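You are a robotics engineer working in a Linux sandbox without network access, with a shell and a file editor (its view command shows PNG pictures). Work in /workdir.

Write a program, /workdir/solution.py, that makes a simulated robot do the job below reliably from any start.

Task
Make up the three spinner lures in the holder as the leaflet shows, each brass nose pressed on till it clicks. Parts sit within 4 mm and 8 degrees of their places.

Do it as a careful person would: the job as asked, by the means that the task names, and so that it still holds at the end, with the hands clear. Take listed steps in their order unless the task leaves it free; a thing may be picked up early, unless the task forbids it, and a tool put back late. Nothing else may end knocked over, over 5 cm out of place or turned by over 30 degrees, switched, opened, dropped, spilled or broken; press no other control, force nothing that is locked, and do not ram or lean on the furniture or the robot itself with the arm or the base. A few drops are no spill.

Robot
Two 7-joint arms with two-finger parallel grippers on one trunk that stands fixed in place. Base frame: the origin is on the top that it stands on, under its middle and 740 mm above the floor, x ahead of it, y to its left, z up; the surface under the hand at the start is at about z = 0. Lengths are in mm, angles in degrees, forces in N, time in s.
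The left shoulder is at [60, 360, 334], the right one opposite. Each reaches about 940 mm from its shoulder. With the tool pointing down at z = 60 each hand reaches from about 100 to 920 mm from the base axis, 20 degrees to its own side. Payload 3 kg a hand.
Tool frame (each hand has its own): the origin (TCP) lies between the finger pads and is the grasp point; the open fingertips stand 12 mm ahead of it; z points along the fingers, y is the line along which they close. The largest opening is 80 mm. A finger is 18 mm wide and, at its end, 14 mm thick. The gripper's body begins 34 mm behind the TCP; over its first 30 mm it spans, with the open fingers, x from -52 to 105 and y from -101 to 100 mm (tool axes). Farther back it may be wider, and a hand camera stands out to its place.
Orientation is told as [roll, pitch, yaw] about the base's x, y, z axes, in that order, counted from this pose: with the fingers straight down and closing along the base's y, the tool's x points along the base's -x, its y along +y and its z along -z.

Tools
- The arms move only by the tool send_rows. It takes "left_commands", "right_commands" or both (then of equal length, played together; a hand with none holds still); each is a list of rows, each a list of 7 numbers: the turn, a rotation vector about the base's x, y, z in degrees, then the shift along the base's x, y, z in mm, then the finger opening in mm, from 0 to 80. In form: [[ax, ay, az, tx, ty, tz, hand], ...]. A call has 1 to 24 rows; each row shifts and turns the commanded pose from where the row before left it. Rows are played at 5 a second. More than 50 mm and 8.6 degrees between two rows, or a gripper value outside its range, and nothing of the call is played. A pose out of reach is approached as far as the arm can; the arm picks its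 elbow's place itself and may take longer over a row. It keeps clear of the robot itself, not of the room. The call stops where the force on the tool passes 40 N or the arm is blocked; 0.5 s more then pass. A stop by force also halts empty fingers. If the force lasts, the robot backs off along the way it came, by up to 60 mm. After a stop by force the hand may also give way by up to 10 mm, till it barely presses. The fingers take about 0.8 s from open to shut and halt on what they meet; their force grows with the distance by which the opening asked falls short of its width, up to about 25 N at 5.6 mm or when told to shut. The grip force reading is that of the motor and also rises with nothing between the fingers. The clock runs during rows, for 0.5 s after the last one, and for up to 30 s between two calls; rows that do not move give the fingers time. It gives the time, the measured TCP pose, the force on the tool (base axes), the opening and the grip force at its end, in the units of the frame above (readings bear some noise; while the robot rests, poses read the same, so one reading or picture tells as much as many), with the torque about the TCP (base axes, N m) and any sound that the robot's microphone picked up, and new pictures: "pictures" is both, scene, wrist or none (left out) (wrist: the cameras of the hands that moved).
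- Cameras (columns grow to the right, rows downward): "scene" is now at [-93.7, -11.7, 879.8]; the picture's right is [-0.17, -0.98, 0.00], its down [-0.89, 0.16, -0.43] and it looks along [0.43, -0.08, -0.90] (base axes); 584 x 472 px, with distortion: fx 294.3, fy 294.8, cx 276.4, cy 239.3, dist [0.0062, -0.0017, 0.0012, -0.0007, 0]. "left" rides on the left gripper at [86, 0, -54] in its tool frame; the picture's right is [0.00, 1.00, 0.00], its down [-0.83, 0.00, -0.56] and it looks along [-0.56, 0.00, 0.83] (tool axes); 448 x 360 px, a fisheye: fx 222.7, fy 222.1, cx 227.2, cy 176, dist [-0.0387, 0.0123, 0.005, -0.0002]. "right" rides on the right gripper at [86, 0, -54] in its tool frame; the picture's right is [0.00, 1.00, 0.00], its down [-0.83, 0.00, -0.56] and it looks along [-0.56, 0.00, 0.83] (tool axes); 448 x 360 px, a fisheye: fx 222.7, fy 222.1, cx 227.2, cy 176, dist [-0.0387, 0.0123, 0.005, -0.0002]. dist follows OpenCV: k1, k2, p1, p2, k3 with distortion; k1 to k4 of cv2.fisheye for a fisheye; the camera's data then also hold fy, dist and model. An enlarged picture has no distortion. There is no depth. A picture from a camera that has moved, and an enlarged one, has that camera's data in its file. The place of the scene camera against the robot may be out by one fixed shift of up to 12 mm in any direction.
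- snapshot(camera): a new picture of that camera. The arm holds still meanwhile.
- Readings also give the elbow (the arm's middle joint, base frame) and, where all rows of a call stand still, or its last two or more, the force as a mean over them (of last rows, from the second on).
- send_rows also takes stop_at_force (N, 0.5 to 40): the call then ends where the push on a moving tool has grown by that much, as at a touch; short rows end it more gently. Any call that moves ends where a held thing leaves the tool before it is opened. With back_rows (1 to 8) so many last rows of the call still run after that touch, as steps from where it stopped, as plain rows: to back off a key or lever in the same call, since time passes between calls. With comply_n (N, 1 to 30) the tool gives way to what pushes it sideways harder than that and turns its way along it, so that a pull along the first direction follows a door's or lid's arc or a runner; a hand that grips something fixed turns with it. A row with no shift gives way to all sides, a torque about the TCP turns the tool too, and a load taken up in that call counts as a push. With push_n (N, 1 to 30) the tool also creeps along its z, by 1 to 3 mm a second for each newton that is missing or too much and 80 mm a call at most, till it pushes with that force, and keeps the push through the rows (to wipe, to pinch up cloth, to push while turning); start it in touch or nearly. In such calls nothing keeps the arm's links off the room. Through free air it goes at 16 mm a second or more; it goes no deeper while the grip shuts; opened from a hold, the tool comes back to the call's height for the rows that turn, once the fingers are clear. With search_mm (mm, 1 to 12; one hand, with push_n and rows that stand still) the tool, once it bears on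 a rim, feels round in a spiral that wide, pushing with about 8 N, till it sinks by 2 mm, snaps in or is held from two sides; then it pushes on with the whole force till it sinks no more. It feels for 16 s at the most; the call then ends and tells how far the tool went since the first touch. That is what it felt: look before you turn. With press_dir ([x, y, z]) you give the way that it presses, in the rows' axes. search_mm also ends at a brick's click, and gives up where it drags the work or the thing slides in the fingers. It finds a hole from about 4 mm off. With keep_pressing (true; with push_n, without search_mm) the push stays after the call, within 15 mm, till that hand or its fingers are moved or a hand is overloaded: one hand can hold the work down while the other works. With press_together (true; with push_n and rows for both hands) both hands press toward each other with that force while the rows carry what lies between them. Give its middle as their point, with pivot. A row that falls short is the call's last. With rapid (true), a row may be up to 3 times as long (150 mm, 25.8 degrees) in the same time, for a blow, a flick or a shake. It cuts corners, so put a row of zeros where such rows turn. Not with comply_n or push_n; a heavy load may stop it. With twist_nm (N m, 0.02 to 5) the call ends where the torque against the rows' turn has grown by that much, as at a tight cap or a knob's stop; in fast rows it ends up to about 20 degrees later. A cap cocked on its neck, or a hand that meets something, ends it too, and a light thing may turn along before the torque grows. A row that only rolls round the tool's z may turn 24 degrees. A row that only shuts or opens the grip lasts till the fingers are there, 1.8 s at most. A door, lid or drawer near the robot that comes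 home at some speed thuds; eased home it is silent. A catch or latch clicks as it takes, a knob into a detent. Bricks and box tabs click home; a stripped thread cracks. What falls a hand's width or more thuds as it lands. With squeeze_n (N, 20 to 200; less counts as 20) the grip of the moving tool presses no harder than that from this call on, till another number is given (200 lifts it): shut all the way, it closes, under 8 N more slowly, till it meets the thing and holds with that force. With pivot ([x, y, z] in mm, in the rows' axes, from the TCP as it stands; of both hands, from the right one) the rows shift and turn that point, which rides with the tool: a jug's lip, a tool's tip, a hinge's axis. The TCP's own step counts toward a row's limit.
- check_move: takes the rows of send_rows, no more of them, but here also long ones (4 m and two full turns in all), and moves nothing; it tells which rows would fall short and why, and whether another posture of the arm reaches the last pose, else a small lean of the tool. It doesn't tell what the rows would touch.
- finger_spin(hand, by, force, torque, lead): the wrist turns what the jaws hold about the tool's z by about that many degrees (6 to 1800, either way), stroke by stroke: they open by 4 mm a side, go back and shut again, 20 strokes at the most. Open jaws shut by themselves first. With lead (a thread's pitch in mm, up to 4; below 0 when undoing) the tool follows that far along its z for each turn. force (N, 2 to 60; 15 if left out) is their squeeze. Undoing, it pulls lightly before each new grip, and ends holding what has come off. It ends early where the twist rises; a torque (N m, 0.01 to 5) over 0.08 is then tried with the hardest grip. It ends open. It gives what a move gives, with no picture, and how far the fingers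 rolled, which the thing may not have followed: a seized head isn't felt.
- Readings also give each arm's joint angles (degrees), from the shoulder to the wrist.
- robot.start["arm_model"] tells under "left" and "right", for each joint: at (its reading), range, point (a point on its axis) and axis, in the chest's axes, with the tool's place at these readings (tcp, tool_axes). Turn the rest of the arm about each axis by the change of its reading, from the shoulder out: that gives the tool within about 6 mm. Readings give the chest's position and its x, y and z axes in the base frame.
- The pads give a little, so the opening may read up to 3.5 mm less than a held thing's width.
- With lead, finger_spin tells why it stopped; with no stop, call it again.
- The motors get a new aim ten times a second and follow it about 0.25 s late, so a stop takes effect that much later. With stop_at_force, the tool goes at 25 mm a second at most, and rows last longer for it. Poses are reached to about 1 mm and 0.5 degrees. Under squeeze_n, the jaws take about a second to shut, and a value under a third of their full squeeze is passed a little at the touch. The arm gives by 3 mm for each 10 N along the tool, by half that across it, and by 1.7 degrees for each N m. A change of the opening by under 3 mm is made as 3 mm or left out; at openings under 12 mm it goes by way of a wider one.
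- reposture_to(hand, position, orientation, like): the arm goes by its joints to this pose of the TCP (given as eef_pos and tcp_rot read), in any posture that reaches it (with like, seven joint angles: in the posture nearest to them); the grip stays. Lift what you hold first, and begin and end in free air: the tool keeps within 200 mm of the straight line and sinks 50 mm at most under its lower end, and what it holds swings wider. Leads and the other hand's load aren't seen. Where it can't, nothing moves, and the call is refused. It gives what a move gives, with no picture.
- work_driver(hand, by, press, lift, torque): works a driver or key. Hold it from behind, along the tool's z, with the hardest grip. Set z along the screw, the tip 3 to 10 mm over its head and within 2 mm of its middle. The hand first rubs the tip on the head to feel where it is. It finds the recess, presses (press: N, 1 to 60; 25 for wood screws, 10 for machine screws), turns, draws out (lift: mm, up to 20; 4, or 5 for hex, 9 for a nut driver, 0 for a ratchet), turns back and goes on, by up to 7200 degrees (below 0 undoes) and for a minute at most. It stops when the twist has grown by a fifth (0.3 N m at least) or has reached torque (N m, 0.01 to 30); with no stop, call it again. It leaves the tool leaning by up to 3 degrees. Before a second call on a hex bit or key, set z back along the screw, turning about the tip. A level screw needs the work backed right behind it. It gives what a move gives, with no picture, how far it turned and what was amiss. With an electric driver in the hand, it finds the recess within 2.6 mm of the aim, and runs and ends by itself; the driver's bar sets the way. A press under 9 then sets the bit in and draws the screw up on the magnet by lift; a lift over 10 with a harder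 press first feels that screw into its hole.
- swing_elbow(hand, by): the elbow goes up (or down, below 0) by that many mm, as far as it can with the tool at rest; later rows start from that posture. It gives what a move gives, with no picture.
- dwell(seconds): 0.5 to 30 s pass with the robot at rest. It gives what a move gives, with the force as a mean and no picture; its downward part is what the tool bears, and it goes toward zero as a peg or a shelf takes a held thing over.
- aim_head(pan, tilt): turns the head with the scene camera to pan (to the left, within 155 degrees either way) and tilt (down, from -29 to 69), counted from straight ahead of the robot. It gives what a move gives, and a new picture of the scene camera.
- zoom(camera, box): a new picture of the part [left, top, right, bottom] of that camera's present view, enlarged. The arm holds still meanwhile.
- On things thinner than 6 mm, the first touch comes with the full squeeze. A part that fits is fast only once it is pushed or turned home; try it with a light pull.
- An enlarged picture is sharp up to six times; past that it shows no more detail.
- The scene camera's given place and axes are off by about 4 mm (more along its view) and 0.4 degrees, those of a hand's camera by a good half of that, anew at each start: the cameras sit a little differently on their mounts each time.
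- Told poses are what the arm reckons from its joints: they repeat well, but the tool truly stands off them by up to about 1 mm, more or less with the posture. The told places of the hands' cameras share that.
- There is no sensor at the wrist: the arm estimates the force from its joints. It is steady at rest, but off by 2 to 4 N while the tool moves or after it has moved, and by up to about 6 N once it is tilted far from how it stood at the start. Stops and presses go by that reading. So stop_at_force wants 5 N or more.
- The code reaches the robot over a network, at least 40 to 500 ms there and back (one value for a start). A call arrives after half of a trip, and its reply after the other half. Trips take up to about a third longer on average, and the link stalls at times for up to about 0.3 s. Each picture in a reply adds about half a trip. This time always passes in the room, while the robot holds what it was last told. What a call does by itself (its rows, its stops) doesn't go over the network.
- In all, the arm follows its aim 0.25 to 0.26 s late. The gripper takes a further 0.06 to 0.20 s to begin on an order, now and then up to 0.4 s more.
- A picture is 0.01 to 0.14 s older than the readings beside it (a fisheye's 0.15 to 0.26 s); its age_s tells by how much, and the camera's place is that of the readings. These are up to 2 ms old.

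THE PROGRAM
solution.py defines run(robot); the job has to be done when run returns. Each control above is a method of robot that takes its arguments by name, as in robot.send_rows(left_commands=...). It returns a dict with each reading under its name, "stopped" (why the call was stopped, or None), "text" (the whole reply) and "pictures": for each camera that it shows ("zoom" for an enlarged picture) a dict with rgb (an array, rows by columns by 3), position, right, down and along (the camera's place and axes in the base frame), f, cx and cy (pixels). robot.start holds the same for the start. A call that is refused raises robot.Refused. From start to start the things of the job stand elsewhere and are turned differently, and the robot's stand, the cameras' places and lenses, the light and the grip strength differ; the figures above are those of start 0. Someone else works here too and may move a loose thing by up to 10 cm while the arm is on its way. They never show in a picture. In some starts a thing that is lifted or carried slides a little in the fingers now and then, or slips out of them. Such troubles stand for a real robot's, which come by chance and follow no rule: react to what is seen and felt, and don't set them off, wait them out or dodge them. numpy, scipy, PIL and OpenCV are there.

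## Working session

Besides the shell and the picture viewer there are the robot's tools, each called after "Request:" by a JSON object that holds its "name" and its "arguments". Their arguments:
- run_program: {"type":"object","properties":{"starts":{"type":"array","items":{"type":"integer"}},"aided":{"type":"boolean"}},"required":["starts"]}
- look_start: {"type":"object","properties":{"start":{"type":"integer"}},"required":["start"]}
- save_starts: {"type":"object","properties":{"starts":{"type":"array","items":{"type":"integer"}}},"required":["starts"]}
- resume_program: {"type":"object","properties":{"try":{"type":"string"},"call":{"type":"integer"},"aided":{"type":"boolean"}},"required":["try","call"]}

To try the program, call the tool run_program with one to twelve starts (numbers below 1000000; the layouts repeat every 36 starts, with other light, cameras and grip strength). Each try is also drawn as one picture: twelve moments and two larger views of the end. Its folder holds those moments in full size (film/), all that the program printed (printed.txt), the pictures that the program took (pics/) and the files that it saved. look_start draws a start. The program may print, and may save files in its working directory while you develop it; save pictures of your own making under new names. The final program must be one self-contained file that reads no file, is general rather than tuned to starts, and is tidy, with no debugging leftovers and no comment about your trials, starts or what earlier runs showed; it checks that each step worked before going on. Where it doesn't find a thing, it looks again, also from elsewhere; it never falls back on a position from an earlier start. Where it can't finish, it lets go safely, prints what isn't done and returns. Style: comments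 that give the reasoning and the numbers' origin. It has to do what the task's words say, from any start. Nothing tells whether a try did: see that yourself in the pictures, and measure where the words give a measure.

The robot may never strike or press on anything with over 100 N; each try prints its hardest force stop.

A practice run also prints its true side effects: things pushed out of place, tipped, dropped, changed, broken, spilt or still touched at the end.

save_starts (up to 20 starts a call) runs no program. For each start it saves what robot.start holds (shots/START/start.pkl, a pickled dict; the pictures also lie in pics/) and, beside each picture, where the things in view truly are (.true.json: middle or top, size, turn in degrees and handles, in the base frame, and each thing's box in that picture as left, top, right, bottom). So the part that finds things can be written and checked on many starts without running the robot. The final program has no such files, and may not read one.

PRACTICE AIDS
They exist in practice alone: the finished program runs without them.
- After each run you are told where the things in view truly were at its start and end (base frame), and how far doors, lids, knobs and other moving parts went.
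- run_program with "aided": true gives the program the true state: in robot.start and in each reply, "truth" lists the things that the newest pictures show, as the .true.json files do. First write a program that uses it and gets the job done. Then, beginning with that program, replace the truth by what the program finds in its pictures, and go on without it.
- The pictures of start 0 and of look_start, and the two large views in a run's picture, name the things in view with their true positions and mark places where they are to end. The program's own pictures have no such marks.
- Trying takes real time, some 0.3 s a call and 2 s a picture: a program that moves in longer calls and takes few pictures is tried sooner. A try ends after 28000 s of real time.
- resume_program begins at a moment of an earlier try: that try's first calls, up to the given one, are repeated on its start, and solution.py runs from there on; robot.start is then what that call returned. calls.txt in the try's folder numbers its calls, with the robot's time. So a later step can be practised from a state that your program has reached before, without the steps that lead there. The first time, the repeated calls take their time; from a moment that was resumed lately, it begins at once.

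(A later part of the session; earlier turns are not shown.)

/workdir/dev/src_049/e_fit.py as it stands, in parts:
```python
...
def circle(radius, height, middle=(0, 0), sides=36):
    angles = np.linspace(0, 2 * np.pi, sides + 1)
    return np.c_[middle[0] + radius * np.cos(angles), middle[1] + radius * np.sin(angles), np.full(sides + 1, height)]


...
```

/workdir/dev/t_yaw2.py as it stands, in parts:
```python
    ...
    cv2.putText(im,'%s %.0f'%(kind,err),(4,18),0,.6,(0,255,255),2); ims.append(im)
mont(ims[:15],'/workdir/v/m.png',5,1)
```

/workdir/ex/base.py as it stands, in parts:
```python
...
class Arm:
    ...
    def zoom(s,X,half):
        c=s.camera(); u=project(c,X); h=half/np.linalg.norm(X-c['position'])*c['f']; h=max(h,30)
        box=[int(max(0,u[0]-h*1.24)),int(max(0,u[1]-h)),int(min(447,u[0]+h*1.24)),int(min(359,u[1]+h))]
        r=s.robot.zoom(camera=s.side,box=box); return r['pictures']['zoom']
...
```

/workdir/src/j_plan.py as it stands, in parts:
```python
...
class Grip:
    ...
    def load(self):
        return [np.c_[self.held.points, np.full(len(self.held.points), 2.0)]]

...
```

Request:
{"name": "run_program", "arguments": {"starts": [25,26,27,28,29,30,31,32,33,34]}}

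```text
start 25: the program ran to its end; ended at 2100 s after 960 calls; force stops 0; side effects: none; picture: runs/052_start25/film.png
truly, at the start (base frame, mm): yellow lure body middle [451.0, -154.0, 49.0], turned -43.0 degrees; big red bead middle [681.0, -311.0, 7.0], turned -164.0 degrees; gold propeller middle [89.0, -79.0, 5.0], turned -109.0 degrees; small black bead middle [237.0, -184.0, 6.0], turned 46.0 degrees; green lure body middle [375.0, -83.0, 49.0], turned -43.0 degrees; big orange bead middle [330.0, -141.0, 7.0], turned 112.0 degrees; silver propeller middle [615.0, -195.0, 5.0], turned -168.0 degrees; small white bead middle [679.0, -236.0, 6.0], turned -67.0 degrees; blue lure body middle [413.0, -119.0, 49.0], turned -43.0 degrees; big pink bead middle [492.0, -339.0, 19.0], turned -177.0 degrees; gold propeller middle [512.0, -77.0, 5.0], turned 155.0 degrees; brass nose middle [541.0, -227.0, 7.0], turned -106.0 degrees; brass nose middle [454.0, -278.0, 19.0], turned -75.0 degrees; leaflet middle [586.0, 49.0, 133.0], turned -46.0 degrees; lure body rack middle [413.0, -119.0, 9.0], turned -43.0 degrees; bead board middle [471.0, -371.0, 9.0], turned -50.0 degrees
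truly, at the end (base frame, mm): yellow lure body middle [304.0, -178.0, 51.0], turned -59.0 degrees; big red bead middle [304.0, -178.0, 53.0], turned -119.0 degrees; green lure body middle [346.0, -219.0, 51.0], turned -59.0 degrees; big orange bead middle [347.0, -219.0, 53.0], turned -21.0 degrees; silver propeller middle [347.0, -219.0, 65.0], turned -44.0 degrees; small white bead middle [346.0, -219.0, 76.0], turned 22.0 degrees; blue lure body middle [389.0, -261.0, 51.0], turned -162.0 degrees; big pink bead middle [389.0, -261.0, 53.0], turned -117.0 degrees; gold propeller middle [389.0, -262.0, 65.0], turned 135.0 degrees; small yellow bead middle [388.0, -262.0, 76.0], turned -69.0 degrees; brass nose middle [346.0, -219.0, 96.0], turned -47.0 degrees; brass nose middle [389.0, -261.0, 96.0], turned 136.0 degrees; brass nose middle [304.0, -178.0, 96.0], turned -47.0 degrees
moving the brass nose to where there is more room
moving the gold propeller to where there is more room
yellow lure: yellow body in place
green lure: green body in place
blue lure: blue body in place
yellow lure: red big bead in place
green lure: orange big bead in place
blue lure: pink big bead in place
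yellow lure: gold propeller in place
green lure: silver propeller in place
the fingers missed the propeller
the fingers missed the propeller
blue lure: gold propeller in place
yellow lure: black small bead in place
green lure: white small bead in place
blue lure: yellow small bead in place
yellow lure: brass nose in place
green lure: brass nose in place
blue lure: brass nose in place
The yellow lure is done.
The green lure is done.
The blue lure is done.

start 26: the program ran to its end; ended at 1452 s after 816 calls; force stops 0; side effects: none; picture: runs/052_start26/film.png
truly, at the start (base frame, mm): yellow lure body middle [453.0, -156.0, 49.0], turned -47.0 degrees; big red bead middle [618.0, -283.0, 7.0], turned -173.0 degrees; gold propeller middle [310.0, -91.0, 5.0], turned -39.0 degrees; small black bead middle [488.0, -227.0, 6.0], turned -99.0 degrees; green lure body middle [381.0, -80.0, 49.0], turned -47.0 degrees; big orange bead middle [294.0, -133.0, 7.0], turned -80.0 degrees; silver propeller middle [365.0, 23.0, 5.0], turned -59.0 degrees; small white bead middle [575.0, -185.0, 6.0], turned -107.0 degrees; blue lure body middle [417.0, -118.0, 49.0], turned -47.0 degrees; big pink bead middle [666.0, -453.0, 7.0], turned -60.0 degrees; gold propeller middle [239.0, 116.0, 5.0], turned 76.0 degrees; small yellow bead middle [135.0, -196.0, 6.0], turned 25.0 degrees; brass nose middle [381.0, -330.0, 7.0], turned -44.0 degrees; brass nose middle [335.0, 74.0, 7.0], turned 147.0 degrees; brass nose middle [518.0, -438.0, 7.0], turned -154.0 degrees; leaflet middle [616.0, -9.0, 133.0], turned -51.0 degrees
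truly, at the end (base frame, mm): yellow lure body middle [304.0, -177.0, 51.0], turned -61.0 degrees; big red bead middle [304.0, -178.0, 53.0], turned -8.0 degrees; gold propeller middle [303.0, -177.0, 65.0], turned -45.0 degrees; small black bead middle [303.0, -177.0, 76.0], turned 100.0 degrees; green lure body middle [346.0, -219.0, 51.0], turned -61.0 degrees; big orange bead middle [345.0, -219.0, 53.0], turned -8.0 degrees; silver propeller middle [345.0, -219.0, 65.0], turned -45.0 degrees; small white bead middle [345.0, -219.0, 76.0], turned -35.0 degrees; blue lure body middle [389.0, -262.0, 51.0], turned -168.0 degrees; big pink bead middle [389.0, -262.0, 53.0], turned -31.0 degrees; gold propeller middle [389.0, -262.0, 65.0], turned -45.0 degrees; small yellow bead middle [389.0, -262.0, 76.0], turned 40.0 degrees; brass nose middle [304.0, -177.0, 96.0], turned -44.0 degrees; brass nose middle [389.0, -262.0, 96.0], turned -43.0 degrees; brass nose middle [346.0, -219.0, 96.0], turned -41.0 degrees
moving the orange big bead to where there is more room
moving the brass nose to where there is more room
yellow lure: yellow body in place
green lure: green body in place
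blue lure: blue body in place
yellow lure: red big bead in place
green lure: orange big bead in place
blue lure: pink big bead in place
yellow lure: gold propeller in place
green lure: silver propeller in place
blue lure: gold propeller in place
yellow lure: black small bead in place
green lure: white small bead in place
blue lure: yellow small bead in place
yellow lure: brass nose in place
green lure: brass nose in place
blue lure: brass nose in place
The yellow lure is done.
The green lure is done.
The blue lure is done.

start 27: the program ran to its end; ended at 1846 s after 1080 calls; force stops 1, the hardest at 40 N; side effects: none; picture: runs/052_start27/film.png
truly, at the start (base frame, mm): yellow lure body middle [396.0, 69.0, 49.0], turned -154.0 degrees; big red bead middle [281.0, 69.0, 7.0], turned -117.0 degrees; gold propeller middle [382.0, 160.0, 5.0], turned -33.0 degrees; small black bead middle [675.0, 433.0, 6.0], turned -65.0 degrees; green lure body middle [489.0, 115.0, 49.0], turned -154.0 degrees; big orange bead middle [563.0, 174.0, 7.0], turned 139.0 degrees; silver propeller middle [180.0, 254.0, 5.0], turned -110.0 degrees; small white bead middle [320.0, 79.0, 6.0], turned 111.0 degrees; blue lure body middle [443.0, 92.0, 49.0], turned -154.0 degrees; big pink bead middle [479.0, 248.0, 7.0], turned -86.0 degrees; gold propeller middle [751.0, 277.0, 5.0], turned -163.0 degrees; small yellow bead middle [500.0, 431.0, 6.0], turned 152.0 degrees; brass nose middle [97.0, 56.0, 7.0], turned 89.0 degrees; brass nose middle [643.0, 251.0, 7.0], turned -91.0 degrees; brass nose middle [319.0, 137.0, 7.0], turned 85.0 degrees; leaflet middle [589.0, -39.0, 133.0], turned -136.0 degrees
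truly, at the end (base frame, mm): yellow lure body middle [389.0, 261.0, 51.0], turned -141.0 degrees; big red bead middle [388.0, 261.0, 53.0], turned -159.0 degrees; gold propeller middle [388.0, 261.0, 65.0], turned 45.0 degrees; green lure body middle [346.0, 219.0, 51.0], turned 86.0 degrees; big orange bead middle [346.0, 219.0, 53.0], turned 51.0 degrees; silver propeller middle [346.0, 220.0, 65.0], turned -135.0 degrees; small white bead middle [346.0, 220.0, 76.0], turned -158.0 degrees; blue lure body middle [304.0, 177.0, 51.0], turned -141.0 degrees; big pink bead middle [305.0, 177.0, 53.0], turned 94.0 degrees; gold propeller middle [305.0, 177.0, 65.0], turned -135.0 degrees; small yellow bead middle [305.0, 177.0, 76.0], turned 137.0 degrees; brass nose middle [304.0, 177.0, 96.0], turned -135.0 degrees; brass nose middle [346.0, 219.0, 96.0], turned 43.0 degrees
moving the brass nose to where there is more room
moving the gold propeller to where there is more room
moving the brass nose to where there is more room
yellow lure: yellow body in place
green lure: green body in place
blue lure: blue body in place
yellow lure: red big bead in place
green lure: orange big bead in place
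blue lure: pink big bead in place
yellow lure: gold propeller in place
green lure: silver propeller in place
the left arm fell short
the left arm fell short
the left arm fell short
the left arm fell short
the left arm fell short
the left arm fell short
the left arm fell short
the left arm fell short
the left arm fell short
blue lure: gold propeller in place
yellow lure: black small bead in place
green lure: white small bead in place
blue lure: yellow small bead in place
yellow lure: brass nose in place
green lure: brass nose in place
blue lure: brass nose in place
The yellow lure is done.
The green lure is done.
The blue lure is done.

start 28: the program ran to its end; ended at 3489 s after 1528 calls; force stops 0; side effects: none; picture: runs/052_start28/film.png
truly, at the start (base frame, mm): yellow lure body middle [438.0, -121.0, 49.0], turned -43.0 degrees; big red bead middle [463.0, -322.0, 19.0], turned -5.0 degrees; gold propeller middle [198.0, -67.0, 5.0], turned -96.0 degrees; small black bead middle [106.0, 11.0, 6.0], turned -84.0 degrees; green lure body middle [362.0, -49.0, 49.0], turned -43.0 degrees; big orange bead middle [199.0, -144.0, 7.0], turned -178.0 degrees; silver propeller middle [418.0, -202.0, 5.0], turned 107.0 degrees; small white bead middle [546.0, -183.0, 6.0], turned 81.0 degrees; blue lure body middle [400.0, -85.0, 49.0], turned -43.0 degrees; big pink bead middle [362.0, -174.0, 7.0], turned -119.0 degrees; gold propeller middle [2.0, -119.0, 5.0], turned 117.0 degrees; brass nose middle [576.0, -211.0, 7.0], turned 39.0 degrees; brass nose middle [141.0, 191.0, 19.0], turned -31.0 degrees; brass nose middle [398.0, -283.0, 14.0], turned 167.0 degrees; leaflet middle [529.0, 34.0, 133.0], turned -42.0 degrees; bead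 board middle [482.0, -342.0, 9.0], turned -40.0 degrees
truly, at the end (base frame, mm): yellow lure body middle [233.0, -107.0, 51.0], turned -58.0 degrees; big red bead middle [233.0, -107.0, 53.0], turned 69.0 degrees; small black bead middle [96.0, 6.0, 6.0], turned -32.0 degrees; green lure body middle [276.0, -148.0, 51.0], turned 78.0 degrees; silver propeller middle [275.0, -148.0, 65.0], turned 136.0 degrees; small white bead middle [275.0, -149.0, 76.0], turned 155.0 degrees; blue lure body middle [318.0, -190.0, 51.0], turned 61.0 degrees; big pink bead middle [318.0, -190.0, 53.0], turned 9.0 degrees; gold propeller middle [234.0, -107.0, 65.0], turned 135.0 degrees; brass nose middle [276.0, -148.0, 96.0], turned -47.0 degrees; brass nose middle [143.0, 190.0, 18.0], turned -28.0 degrees; brass nose middle [318.0, -190.0, 96.0], turned 134.0 degrees
moving the gold propeller to where there is more room
moving the orange big bead to where there is more room
moving the pink big bead to where there is more room
moving the silver propeller to where there is more room
moving the gold propeller to where there is more room
moving the gold propeller to where there is more room
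the black small bead is out of the hands' reach
yellow lure: yellow body in place
green lure: green body in place
blue lure: blue body in place
yellow lure: red big bead in place
green lure: orange big bead in place
blue lure: pink big bead in place
yellow lure: gold propeller in place
green lure: silver propeller in place
blue lure: gold propeller in place
the part has slipped from the fingers
the fingers missed the small bead
the small bead is no longer where it was
the fingers missed the small bead
no room to take the black small bead
no room to take the black small bead
green lure: white small bead in place
blue lure: yellow small bead in place
green lure: brass nose in place
blue lure: brass nose in place
the black small bead is nowhere to be seen
no room to take the black small bead
The yellow lure is not done: no room to take the black small bead.
The green lure is done.
The blue lure is done.

start 29: the program ran to its end; ended at 1646 s after 855 calls; force stops 0; side effects: none; picture: runs/052_start29/film.png
truly, at the start (base frame, mm): yellow lure body middle [394.0, 119.0, 49.0], turned -132.0 degrees; gold propeller middle [430.0, 268.0, 5.0], turned -31.0 degrees; small black bead middle [500.0, 418.0, 18.0], turned 130.0 degrees; green lure body middle [464.0, 196.0, 49.0], turned -132.0 degrees; big orange bead middle [619.0, 452.0, 7.0], turned 13.0 degrees; silver propeller middle [331.0, 35.0, 5.0], turned 85.0 degrees; small white bead middle [427.0, 51.0, 6.0], turned 122.0 degrees; blue lure body middle [429.0, 157.0, 49.0], turned -132.0 degrees; big pink bead middle [168.0, 109.0, 19.0], turned 45.0 degrees; gold propeller middle [625.0, 344.0, 5.0], turned 74.0 degrees; small yellow bead middle [298.0, 105.0, 6.0],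 turned -123.0 degrees; brass nose middle [409.0, -4.0, 7.0], turned -148.0 degrees; brass nose middle [372.0, 153.0, 6.0], turned -77.0 degrees; brass nose middle [112.0, -96.0, 7.0], turned -54.0 degrees; leaflet middle [681.0, 44.0, 133.0], turned -136.0 degrees; bead board middle [504.0, 381.0, 9.0], turned -124.0 degrees
truly, at the end (base frame, mm): yellow lure body middle [389.0, 261.0, 51.0], turned 122.0 degrees; gold propeller middle [389.0, 261.0, 65.0], turned 45.0 degrees; green lure body middle [347.0, 219.0, 51.0], turned -117.0 degrees; big orange bead middle [347.0, 218.0, 53.0], turned -76.0 degrees; silver propeller middle [347.0, 220.0, 65.0], turned 45.0 degrees; small white bead middle [347.0, 218.0, 76.0], turned -120.0 degrees; blue lure body middle [304.0, 177.0, 51.0], turned 109.0 degrees; big pink bead middle [305.0, 177.0, 53.0], turned 164.0 degrees; gold propeller middle [305.0, 177.0, 65.0], turned -134.0 degrees; small yellow bead middle [305.0, 177.0, 76.0], turned -64.0 degrees; brass nose middle [347.0, 219.0, 96.0], turned 48.0 degrees; brass nose middle [389.0, 261.0, 96.0], turned 45.0 degrees; brass nose middle [304.0, 177.0, 96.0], turned 49.0 degrees
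moving the gold propeller to where there is more room
moving the red big bead to where there is more room
no arm finds a way there
moving the red big bead to where there is more room
yellow lure: yellow body in place
green lure: green body in place
blue lure: blue body in place
yellow lure: red big bead in place
green lure: orange big bead in place
blue lure: pink big bead in place
yellow lure: gold propeller in place
green lure: silver propeller in place
blue lure: gold propeller in place
yellow lure: black small bead in place
green lure: white small bead in place
blue lure: yellow small bead in place
yellow lure: brass nose in place
green lure: brass nose in place
blue lure: brass nose in place
The yellow lure is done.
The green lure is done.
The blue lure is done.

start 30: the program ran to its end; ended at 1797 s after 991 calls; force stops 0; side effects: none; picture: runs/052_start30/film.png
truly, at the start (base frame, mm): yellow lure body middle [444.0, 112.0, 49.0], turned -127.0 degrees; big red bead middle [174.0, 99.0, 7.0], turned 50.0 degrees; gold propeller middle [654.0, 401.0, 5.0], turned -158.0 degrees; small black bead middle [333.0, 282.0, 6.0], turned -106.0 degrees; green lure body middle [507.0, 194.0, 49.0], turned -127.0 degrees; big orange bead middle [607.0, 241.0, 7.0], turned 109.0 degrees; silver propeller middle [332.0, 100.0, 5.0], turned -93.0 degrees; blue lure body middle [476.0, 153.0, 49.0], turned -127.0 degrees; big pink bead middle [170.0, -92.0, 7.0], turned 68.0 degrees; gold propeller middle [460.0, 373.0, 17.0], turned 64.0 degrees; small yellow bead middle [423.0, 390.0, 18.0], turned -129.0 degrees; brass nose middle [85.0, -49.0, 7.0], turned 152.0 degrees; brass nose middle [616.0, 420.0, 7.0], turned 48.0 degrees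; brass nose middle [106.0, -90.0, 7.0], turned 31.0 degrees; leaflet middle [636.0, 50.0, 133.0], turned -128.0 degrees; lure body rack middle [476.0, 153.0, 9.0], turned -127.0 degrees
truly, at the end (base frame, mm): yellow lure body middle [389.0, 261.0, 51.0], turned 3.0 degrees; big red bead middle [390.0, 261.0, 53.0], turned 6.0 degrees; gold propeller middle [389.0, 261.0, 65.0], turned -135.0 degrees; small black bead middle [390.0, 261.0, 76.0], turned -6.0 degrees; green lure body middle [346.0, 219.0, 51.0], turned 4.0 degrees; big orange bead middle [346.0, 219.0, 53.0], turned -23.0 degrees; silver propeller middle [345.0, 220.0, 65.0], turned 45.0 degrees; blue lure body middle [303.0, 177.0, 51.0], turned 116.0 degrees; big pink bead middle [303.0, 177.0, 53.0], turned -173.0 degrees; gold propeller middle [304.0, 178.0, 65.0], turned -135.0 degrees; small yellow bead middle [304.0, 177.0, 76.0], turned 170.0 degrees; brass nose middle [303.0, 177.0, 96.0], turned -135.0 degrees; brass nose middle [346.0, 219.0, 96.0], turned -134.0 degrees
moving the black small bead to where there is more room
moving the brass nose to where there is more room
moving the brass nose to where there is more room
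no arm finds a way there
sweeping the brass nose out into the open
sweeping the white small bead out into the open
yellow lure: yellow body in place
green lure: green body in place
blue lure: blue body in place
yellow lure: red big bead in place
green lure: orange big bead in place
blue lure: pink big bead in place
yellow lure: gold propeller in place
green lure: silver propeller in place
blue lure: gold propeller in place
yellow lure: black small bead in place
green lure: white small bead in place
blue lure: yellow small bead in place
yellow lure: brass nose in place
green lure: brass nose in place
blue lure: brass nose in place
The yellow lure is done.
The green lure is done.
The blue lure is done.

start 31: the program ran to its end; ended at 37 s after 40 calls; force stops 0; side effects: none; picture: runs/052_start31/film.png
truly, at the start (base frame, mm): yellow lure body middle [433.0, -243.0, 49.0], turned -91.0 degrees; big red bead middle [483.0, -414.0, 7.0], turned 78.0 degrees; gold propeller middle [370.0, -160.0, 5.0], turned -118.0 degrees; small black bead middle [482.0, 58.0, 6.0], turned 157.0 degrees; green lure body middle [435.0, -139.0, 49.0], turned -91.0 degrees; big orange bead middle [475.0, -72.0, 7.0], turned -34.0 degrees; silver propeller middle [268.0, -468.0, 17.0], turned 7.0 degrees; small white bead middle [383.0, -307.0, 6.0], turned 45.0 degrees; blue lure body middle [434.0, -191.0, 49.0], turned -91.0 degrees; big pink bead middle [273.0, -418.0, 19.0], turned 72.0 degrees; gold propeller middle [226.0, -130.0, 5.0], turned -98.0 degrees; small yellow bead middle [192.0, -166.0, 6.0], turned 23.0 degrees; brass nose middle [326.0, -558.0, 11.0], turned -121.0 degrees; brass nose middle [435.0, -305.0, 7.0], turned 110.0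 degrees; brass nose middle [347.0, -225.0, 7.0], turned -82.0 degrees; leaflet middle [630.0, -109.0, 133.0], turned -87.0 degrees
truly, at the end (base frame, mm): yellow lure body middle [433.0, -243.0, 49.0], turned -91.0 degrees; big red bead middle [483.0, -414.0, 7.0], turned 78.0 degrees; gold propeller middle [370.0, -160.0, 5.0], turned -118.0 degrees; small black bead middle [482.0, 58.0, 6.0], turned 157.0 degrees; green lure body middle [435.0, -139.0, 49.0], turned -91.0 degrees; big orange bead middle [475.0, -72.0, 7.0], turned -34.0 degrees; silver propeller middle [268.0, -468.0, 17.0], turned 7.0 degrees; small white bead middle [383.0, -307.0, 6.0], turned 45.0 degrees; blue lure body middle [434.0, -191.0, 49.0], turned -91.0 degrees; gold propeller middle [226.0, -130.0, 5.0], turned -98.0 degrees; brass nose middle [326.0, -558.0, 11.0], turned -121.0 degrees; brass nose middle [435.0, -305.0, 7.0], turned 110.0 degrees; brass nose middle [347.0, -225.0, 7.0], turned -82.0 degrees
the holder is not to be seen
the holder is not to be seen
the holder is not to be seen
No lure is done: the holder could not be measured.

start 32: the program ran to its end; ended at 1386 s after 846 calls; force stops 0; side effects: none; picture: runs/052_start32/film.png
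truly, at the start (base frame, mm): yellow lure body middle [410.0, 123.0, 49.0], turned -129.0 degrees; big red bead middle [321.0, 99.0, 7.0], turned 92.0 degrees; gold propeller middle [272.0, 360.0, 5.0], turned 167.0 degrees; small black bead middle [437.0, 303.0, 6.0], turned -117.0 degrees; green lure body middle [476.0, 203.0, 49.0], turned -129.0 degrees; big orange bead middle [612.0, 489.0, 7.0], turned -73.0 degrees; silver propeller middle [321.0, -31.0, 5.0], turned 127.0 degrees; small white bead middle [301.0, 277.0, 6.0], turned 176.0 degrees; blue lure body middle [443.0, 163.0, 49.0], turned -129.0 degrees; big pink bead middle [334.0, 322.0, 7.0], turned -36.0 degrees; gold propeller middle [715.0, 251.0, 5.0], turned 94.0 degrees; small yellow bead middle [520.0, 276.0, 18.0], turned -149.0 degrees; brass nose middle [135.0, -74.0, 7.0], turned -145.0 degrees; brass nose middle [421.0, 230.0, 7.0], turned 169.0 degrees; brass nose middle [405.0, 42.0, 7.0], turned -180.0 degrees; leaflet middle [571.0, -32.0, 133.0], turned -144.0 degrees
truly, at the end (base frame, mm): yellow lure body middle [389.0, 261.0, 51.0], turned -119.0 degrees; big red bead middle [390.0, 261.0, 53.0], turned 4.0 degrees; gold propeller middle [304.0, 177.0, 65.0], turned -135.0 degrees; small black bead middle [390.0, 261.0, 76.0], turned -164.0 degrees; green lure body middle [346.0, 219.0, 51.0], turned -116.0 degrees; big orange bead middle [346.0, 218.0, 53.0], turned -165.0 degrees; silver propeller middle [346.0, 219.0, 65.0], turned -135.0 degrees; small white bead middle [346.0, 218.0, 76.0], turned 13.0 degrees; blue lure body middle [304.0, 177.0, 51.0], turned -113.0 degrees; big pink bead middle [304.0, 176.0, 53.0], turned 25.0 degrees; gold propeller middle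 [389.0, 261.0, 65.0], turned 45.0 degrees; small yellow bead middle [304.0, 176.0, 76.0], turned 114.0 degrees; brass nose middle [304.0, 177.0, 96.0], turned -135.0 degrees; brass nose middle [389.0, 261.0, 96.0], turned 44.0 degrees; brass nose middle [346.0, 219.0, 96.0], turned 46.0 degrees
the body has not come up with the hand
yellow lure: yellow body in place
green lure: green body in place
blue lure: blue body in place
yellow lure: red big bead in place
green lure: orange big bead in place
blue lure: pink big bead in place
yellow lure: gold propeller in place
green lure: silver propeller in place
blue lure: gold propeller in place
yellow lure: black small bead in place
green lure: white small bead in place
blue lure: yellow small bead in place
yellow lure: brass nose in place
green lure: brass nose in place
blue lure: brass nose in place
The yellow lure is done.
The green lure is done.
The blue lure is done.

start 33: the program ran to its end; ended at 1391 s after 861 calls; force stops 0; side effects: none; picture: runs/052_start33/film.png
truly, at the start (base frame, mm): yellow lure body middle [462.0, -219.0, 49.0], turned -56.0 degrees; big red bead middle [486.0, -440.0, 7.0], turned 111.0 degrees; gold propeller middle [495.0, -91.0, 5.0], turned -12.0 degrees; small black bead middle [352.0, 20.0, 6.0], turned 126.0 degrees; green lure body middle [404.0, -133.0, 49.0], turned -56.0 degrees; big orange bead middle [207.0, 124.0, 7.0], turned 164.0 degrees; silver propeller middle [601.0, -429.0, 17.0], turned -120.0 degrees; small white bead middle [274.0, -333.0, 6.0], turned -113.0 degrees; blue lure body middle [433.0, -176.0, 49.0], turned -56.0 degrees; big pink bead middle [243.0, -192.0, 7.0], turned -154.0 degrees; gold propeller middle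 [393.0, 32.0, 5.0], turned -64.0 degrees; small yellow bead middle [323.0, -349.0, 6.0], turned 75.0 degrees; brass nose middle [449.0, -412.0, 7.0], turned -33.0 degrees; brass nose middle [253.0, 106.0, 7.0], turned -152.0 degrees; brass nose middle [612.0, -228.0, 7.0], turned -142.0 degrees; leaflet middle [614.0, 12.0, 133.0], turned -48.0 degrees
truly, at the end (base frame, mm): yellow lure body middle [303.0, -177.0, 51.0], turned -176.0 degrees; big red bead middle [303.0, -177.0, 53.0], turned -161.0 degrees; gold propeller middle [303.0, -177.0, 65.0], turned 135.0 degrees; small black bead middle [304.0, -177.0, 76.0], turned 21.0 degrees; green lure body middle [347.0, -219.0, 51.0], turned -69.0 degrees; big orange bead middle [347.0, -220.0, 53.0], turned 90.0 degrees; silver propeller middle [347.0, -219.0, 65.0], turned -44.0 degrees; small white bead middle [346.0, -220.0, 76.0], turned -69.0 degrees; blue lure body middle [389.0, -262.0, 51.0], turned -178.0 degrees; big pink bead middle [389.0, -262.0, 53.0], turned -6.0 degrees; gold propeller middle [388.0, -262.0, 65.0], turned 134.0 degrees; small yellow bead middle [389.0, -261.0, 76.0], turned 165.0 degrees; brass nose middle [303.0, -177.0, 96.0], turned 137.0 degrees; brass nose middle [389.0, -262.0, 96.0], turned 136.0 degrees; brass nose middle [347.0, -219.0, 96.0], turned 137.0 degrees
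yellow lure: yellow body in place
green lure: green body in place
blue lure: blue body in place
yellow lure: red big bead in place
green lure: orange big bead in place
blue lure: pink big bead in place
yellow lure: gold propeller in place
green lure: silver propeller in place
blue lure: gold propeller in place
yellow lure: black small bead in place
green lure: white small bead in place
blue lure: yellow small bead in place
yellow lure: brass nose in place
green lure: brass nose in place
blue lure: brass nose in place
The yellow lure is done.
The green lure is done.
The blue lure is done.

start 34: the program ran to its end; ended at 1427 s after 857 calls; force stops 0; side effects: none; picture: runs/052_start34/film.png
truly, at the start (base frame, mm): yellow lure body middle [474.0, -193.0, 49.0], turned -41.0 degrees; big red bead middle [452.0, -393.0, 7.0], turned -60.0 degrees; gold propeller middle [49.0, -153.0, 5.0], turned 49.0 degrees; green lure body middle [396.0, -124.0, 49.0], turned -41.0 degrees; big orange bead middle [325.0, -101.0, 7.0], turned 101.0 degrees; silver propeller middle [684.0, -323.0, 5.0], turned 104.0 degrees; small white bead middle [585.0, -321.0, 18.0], turned 157.0 degrees; blue lure body middle [435.0, -158.0, 49.0], turned -41.0 degrees; big pink bead middle [636.0, -305.0, 7.0], turned -39.0 degrees; gold propeller middle [203.0, -141.0, 5.0], turned -175.0 degrees; brass nose middle [503.0, -114.0, 7.0], turned -103.0 degrees; brass nose middle [601.0, -225.0, 7.0], turned 57.0 degrees; leaflet middle [642.0, 10.0, 133.0], turned -44.0 degrees; bead board middle [537.0, -345.0, 9.0], turned -44.0 degrees; lure body rack middle [435.0, -158.0, 9.0], turned -41.0 degrees
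truly, at the end (base frame, mm): yellow lure body middle [304.0, -176.0, 51.0], turned -58.0 degrees; big red bead middle [304.0, -176.0, 53.0], turned -31.0 degrees; gold propeller middle [388.0, -262.0, 65.0], turned 135.0 degrees; small black bead middle [305.0, -176.0, 76.0], turned 86.0 degrees; green lure body middle [346.0, -220.0, 51.0], turned -58.0 degrees; big orange bead middle [347.0, -219.0, 53.0], turned -25.0 degrees; silver propeller middle [346.0, -220.0, 65.0], turned 134.0 degrees; small white bead middle [346.0, -220.0, 76.0], turned -160.0 degrees; blue lure body middle [388.0, -262.0, 51.0], turned 80.0 degrees; big pink bead middle [388.0, -262.0, 53.0], turned -54.0 degrees; gold propeller middle [305.0, -177.0, 65.0], turned -46.0 degrees; small yellow bead middle [388.0, -262.0, 76.0], turned 9.0 degrees; brass nose middle [388.0, -262.0, 96.0], turned -44.0 degrees; brass nose middle [304.0, -176.0, 96.0], turned -43.0 degrees; brass nose middle [346.0, -220.0, 96.0], turned 136.0 degrees
moving the yellow small bead to where there is more room
no arm finds a way there
moving the yellow small bead to where there is more room
moving the brass nose to where there is more room
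yellow lure: yellow body in place
green lure: green body in place
blue lure: blue body in place
yellow lure: red big bead in place
green lure: orange big bead in place
blue lure: pink big bead in place
yellow lure: gold propeller in place
green lure: silver propeller in place
blue lure: gold propeller in place
yellow lure: black small bead in place
green lure: white small bead in place
blue lure: yellow small bead in place
yellow lure: brass nose in place
green lure: brass nose in place
blue lure: brass nose in place
The yellow lure is done.
The green lure is done.
The blue lure is done.
```

```bash
cd /workdir; cmp solution.py dev/final_052.py && echo same; for r in runs/052*; do echo $r $(wc -l < $r/calls.txt) $(stat -c %y $r/solution.py | cut -c12-19) $(stat -c %y $r | cut -c12-19); done; ls runs/052_start31/pics | grep png | head -20 | tr '\n' ' '; cat runs/052_start31/pics/000_scene.json; grep -n "side\b\|\.inward\|\.along\|\.spot(" src/g_bench.py src/i_scout.py src/k_job.py src/j_plan.py | grep -v "arm.side" | cut -c1-190
```

```text
same
runs/052_start25 960 00:55:56 01:57:28
runs/052_start26 816 00:56:34 01:42:19
runs/052_start27 1079 00:55:55 01:54:57
runs/052_start28 1526 00:56:29 02:25:50
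runs/052_start29 855 00:55:51 01:47:14
runs/052_start30 991 00:55:52 01:54:40
runs/052_start31 40 00:57:08 00:58:42
runs/052_start32 838 00:56:30 01:41:26
runs/052_start33 854 00:57:09 01:41:37
runs/052_start34 857 00:56:33 01:42:25
000_left.png 000_right.png 000_scene.png 010_scene.png 011_zoom.png 012_zoom.png 013_zoom.png 014_zoom.png 015_zoom.png 016_zoom.png 017_zoom.png 018_zoom.png 019_zoom.png 020_zoom.png 021_scene.png 022_zoom.png 023_zoom.png 024_zoom.png 025_zoom.png 026_zoom.png {"position": [-93.6, -24.7, 882.8], "right": [-0.349, -0.9371, 0.0], "down": [-0.8256, 0.3075, -0.4731], "along": [0.4434, -0.1651, -0.881], "f": 260.6, "cx": 276.4, "cy": 239.3, "fy": 261.1, "dist": [0.0062, -0.0017, 0.0012, -0.0007, 0], "model": "radial", "age_s": 0.027}src/g_bench.py:11:        edge = beside(block((0, 0), yaw, length, width, 0), np.dstack([x, y]))
src/g_bench.py:37:    """Where the large things stand. `inward` points at the wall, `along` runs beside it."""
src/g_bench.py:42:        self.side = 1 if robot.start["head pan, tilt"][0] < 0 else -1
src/g_bench.py:43:        self.inward, self.along = heading(45 * self.side), heading(-45 * self.side)
src/g_bench.py:48:        return np.multiply.outer(inward, self.inward) + np.multiply.outer(along, self.along) + z * UP
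src/g_bench.py:52:        whole = Picture(self.robot.aim_head(pan=-30 * self.side, tilt=62)["pictures"]["scene"])
src/g_bench.py:53:        boxes = [whole.box_round(self.spot(inward, along), 175) for inward in (-20, 260) for along in range(-100, 900, 230)]
src/g_bench.py:71:        points = self.spot(*np.meshgrid(np.arange(-240, 500, pitch), np.arange(-220, 980, pitch), indexing="ij"), z)
src/g_bench.py:74:            colours, inside = picture.sample(points)
src/g_bench.py:75:            colours, inside = colours + np.float32(8), inside.astype(np.uint8)
src/g_bench.py:77:                hidden = (shadow(obstacle, picture.eye, z) - points[0, 0]) @ np.c_[self.along, self.inward] / pitch
src/g_bench.py:78:                cv2.fillConvexPoly(inside, cv2.convexHull(np.round(hidden).astype(np.int32)), 0)
src/g_bench.py:79:            shared, new = (inside > 0) & known, (inside > 0) & ~known
src/g_bench.py:93:        inward = points @ self.inward
src/g_bench.py:101:        # Its foot is the longest side of its outline that faces the robot.
src/g_bench.py:112:                direction = np.cos(np.radians(yaw)) * self.along + np.sin(np.radians(yaw)) * self.inward
src/g_bench.py:114:                image[beside(self.outline(fits[-1]), points) < 4] = image.min()
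src/g_bench.py:136:        return self.side * np.cross(UP, self.leaflet[1])
src/g_bench.py:143:        return BOARD_TOP * any(beside(self.outline(board), place) < 0 for board in self.boards)
src/g_bench.py:147:        things = [block(self.spot(1050, 0), yaw_of(self.inward), 1000, 4000, 2000)]
src/g_bench.py:158:            return self.robot_parts() + [block(self.spot(250, 450), yaw_of(self.along), 1000, 700, 270)]
src/g_bench.py:208:                column, row = distance / pitch * heading(yaw) @ np.c_[self.along, self.inward]
src/i_scout.py:23:        near, far = ("right", "left")[::self.bench.side]
src/i_scout.py:25:        self.arms = [Arm(robot, far, [32, -42, 0, 135, 0, 87, 0], self.bench.spot(130, 290, 250)),
src/i_scout.py:26:                     Arm(robot, near, [-60, -10, 0, 125, 0, 65, 0], self.bench.spot(130, 560, 250))]
src/i_scout.py:82:                eyes = [pose.place + pose.axes @ (arm.mount[0] + [0, side * spread, 0]) for side in (-1, 1)]
src/i_scout.py:129:        for yaw in yaw_of(self.bench.inward) + np.arange(0, 360, 60):
src/i_scout.py:164:        front = -np.sign(holder.axes[:, 1] @ self.bench.inward) * holder.axes[:, 1]
src/i_scout.py:167:            colours, inside = picture.sample(hole + patch)
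src/i_scout.py:168:            if inside.all() and unit(picture.eye - hole - patch[1, 1]) @ front > 0.2:
src/i_scout.py:242:        """A body outside the rack is too large and too streaky for a blob, but its colour gives it away."""
src/i_scout.py:258:        for strength, place in sorted(leads, key=lambda lead: (-min(lead[0], 0.3), lead[1] @ self.bench.along)):
src/i_scout.py:261:            if any(beside(thing, place) < 6 for part in self.parts for thing in footprints(part)):
src/i_scout.py:279:            self.parts = [part for part in self.parts if beside(bench.outline(rack), part.place) > 0]
src/i_scout.py:298:        stands, side = (self.bench.holder, self.bench.rack), self.bench.side
src/i_scout.py:299:        self.sweep([(58, 0), (0, -65 * side), (-50, 75 * side)])
src/i_scout.py:307:        self.sweep([self.bench.spot(inward, along) for along in (400, 200, 600, 0, 800) for inward in (100, -100, 300)])
src/k_job.py:69:        spots = self.bench.spot(*np.meshgrid(np.arange(-60, 320, 15.0), np.arange(60, 760, 15.0))).reshape(-1, 3)
src/k_job.py:71:            spots[beside(self.bench.outline(board), spots) < -25, 2] = BOARD_TOP
src/k_job.py:240:        # One view tells little along its line of sight; a part is likelier to have slid down than aside.
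src/k_job.py:263:        body, top, aside = lure.parts[BODY], [*lure.parts.values()][-1], 25 * max(self.arm.axes[2, 0], 0)
src/k_job.py:265:        pictures = self.arm.look_twice(at_height(body.place, (bare + WIRE_TIP) / 2), (WIRE_TIP - bare) / 2 + 15, 20, aside)
src/k_job.py:286:            # A miss may push the wire aside or the part up, so both are measured each time.
src/k_job.py:290:            # The fingers hide much of a small part, but a body that is not made out has swung aside.
src/k_job.py:429:            by_holder = [part for part in parts if beside(self.bench.outline(self.bench.holder), part.middle) < 110]
src/j_plan.py:44:        """Equal for grips that hold the part alike, whichever side they come from."""
src/j_plan.py:70:        return [(point, yaw_of(direction) + side, width, cost) for side in (90, -90)]
src/j_plan.py:105:    `play` is left beside the part; the fingers are moved by `shift` along their pads and up by
src/j_plan.py:215:    """For each place on the bench or a board: 1 if a hand can take a part there from any side, 0 in an obstacle."""
src/j_plan.py:221:    return np.fmin.reduce([np.ones(len(places))] + [beside(obstacle, places) / wanted(obstacle) for obstacle in obstacles])
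src/j_plan.py:238:        if len(points) and beside(thing, part.middle) < 120:
src/j_plan.py:239:            gaps = beside(thing, points + path[:, None]).min(axis=1)
src/j_plan.py:259:    It pushes with the side of its shut fingertips or, to reach in under something, with a body
src/j_plan.py:272:    for (shift, cost), side, (tilt, more) in itertools.product(escapes(part, obstacles, obstacles_then, arm.hub), (90, -90), tilts):
src/j_plan.py:273:        way, axes = unit(shift), tool_axes(yaw_of(shift) + side, tilt)
src/j_plan.py:313:        gains = np.min([beside(wall, part.middle + path) for wall in walls], axis=0)
src/j_plan.py:314:        for side, aside, tilt in stances:
src/j_plan.py:316:            axes, half = tool_axes(yaw_of(way) + side, tilt), 14 if side % 180 else 9
src/j_plan.py:321:                    moves.append((0, crown + (half - behind) * way + aside * bore - UP - toe, axes,
src/j_plan.py:322:                                  LIFT, 35 + 80 / (gains[last] - gains[0]) + abs(aside) + abs(tilt)))
```

View /workdir/runs/052_start31/film.png

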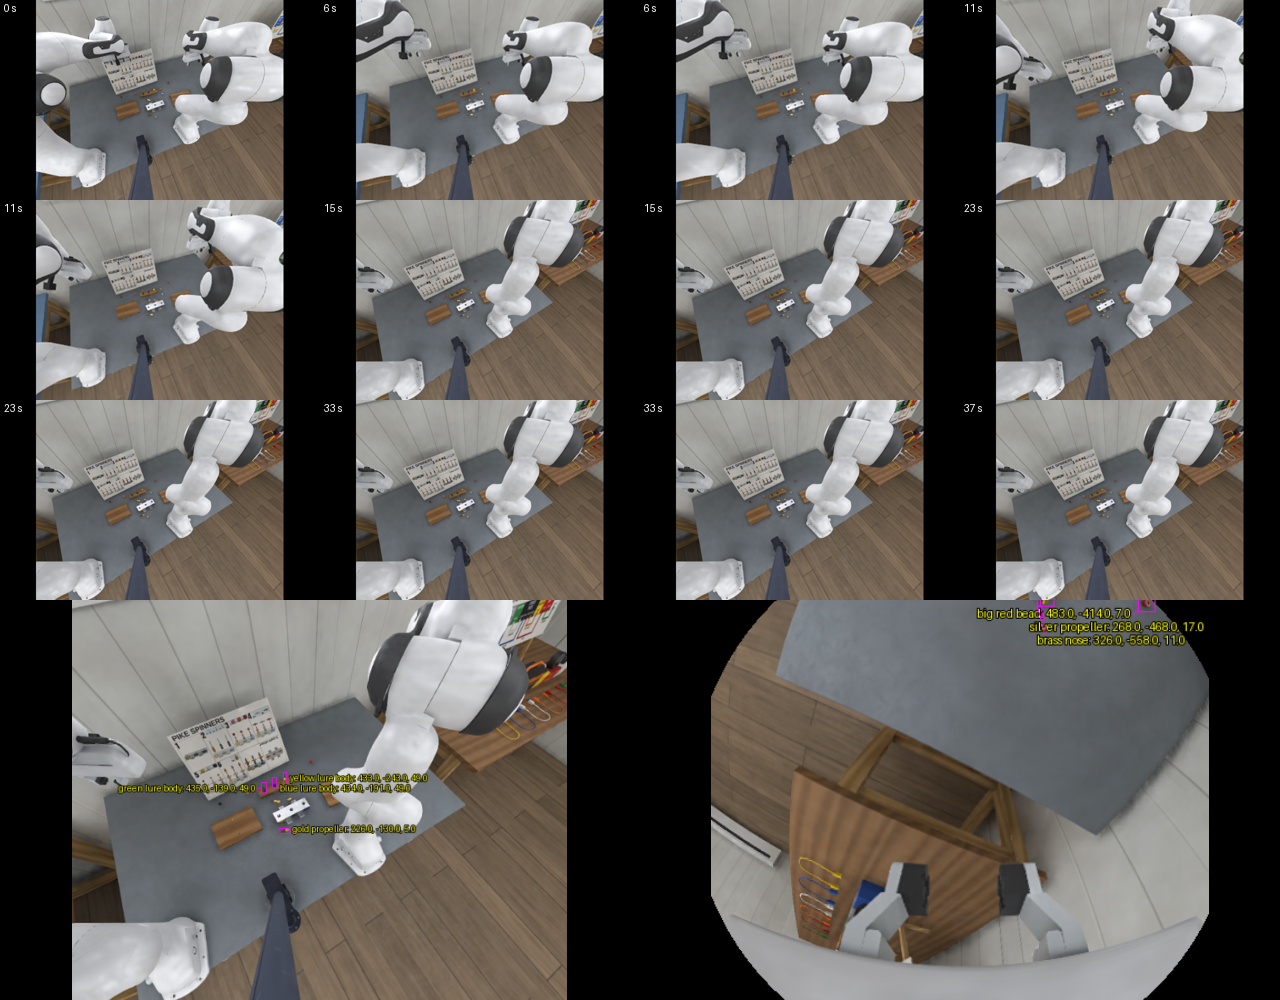

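```bash
cd /workdir; grep -n -i -E "stop|force|left the tool" runs/052_start27/calls.txt | head -8; echo; grep -n -i -E "stop|left the tool|slip" runs/052_start28/calls.txt | head -8; cat > /tmp/end.py <<'E'
import glob,json,numpy as np,cv2
rows=[]
for s,P in ((25,(304,-178)),(27,(389,261)),(29,(389,261)),(30,(389,261)),(30,(346,219))):
    fs=sorted(glob.glob('/workdir/runs/052_start%d/pics/*zoom.json'%s),key=lambda f:int(f.split('/')[-1].split('_')[0]))[::-1]; t=[]
    for f in fs[:60]:
        d=json.load(open(f)); v=np.array([*P,88.])-d['position']; z=v@d['along']
        if z<=0 or z>260: continue
        u=d['f']*(v@d['right'])/z+d['cx']; w=d['f']*(v@d['down'])/z+d['cy']; im=cv2.imread(f[:-5]+'.png')
        if 120<u<im.shape[1]-120 and 60<w<im.shape[0]-120:
            a=cv2.resize(im,(320,320)); cv2.circle(a,(int(u*320/im.shape[1]),int(w*320/im.shape[0])),3,(255,0,255),-1); cv2.putText(a,'%d %s'%(s,f.split('/')[-1][:-10]),(5,20),0,.7,(0,255,255),2); t.append(a)
        if len(t)==2: break
    while len(t)<2: t.append(np.zeros((320,320,3),np.uint8))
    rows.append(np.vstack(t))
cv2.imwrite('/workdir/v/m.png',np.hstack(rows))
E
timeout 40 python3 /tmp/end.py
```

```text
(no output)
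```

View /workdir/v/m.png

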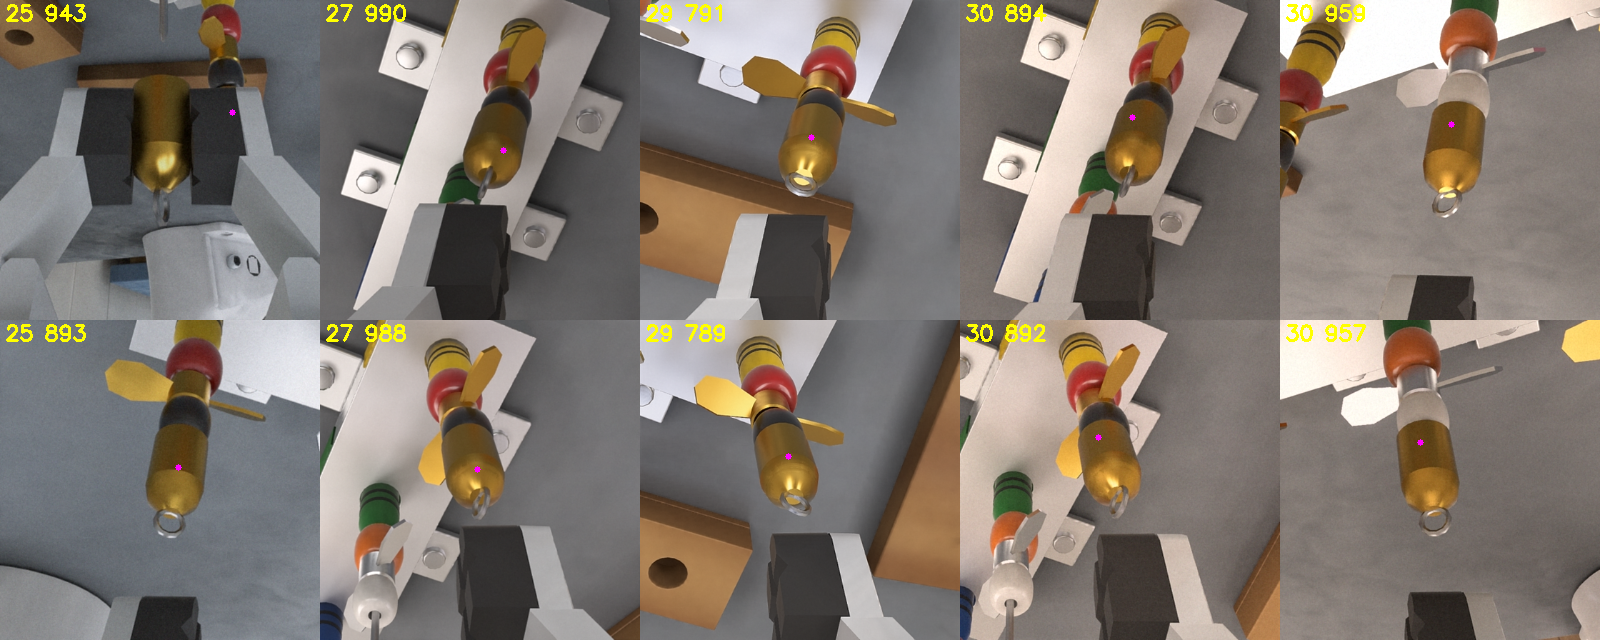

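View /workdir/runs/052_start28/film.png

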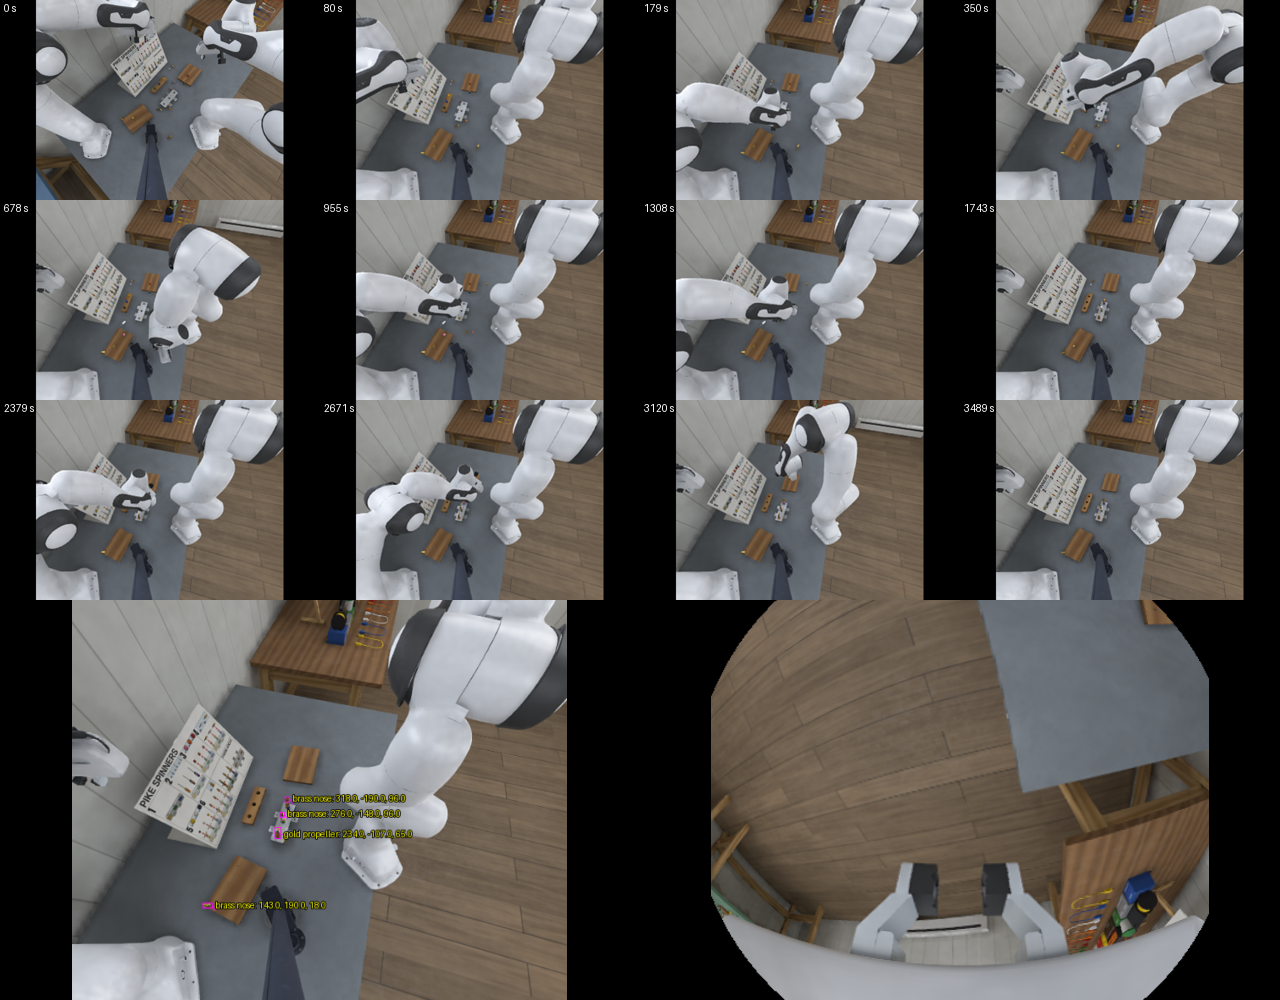

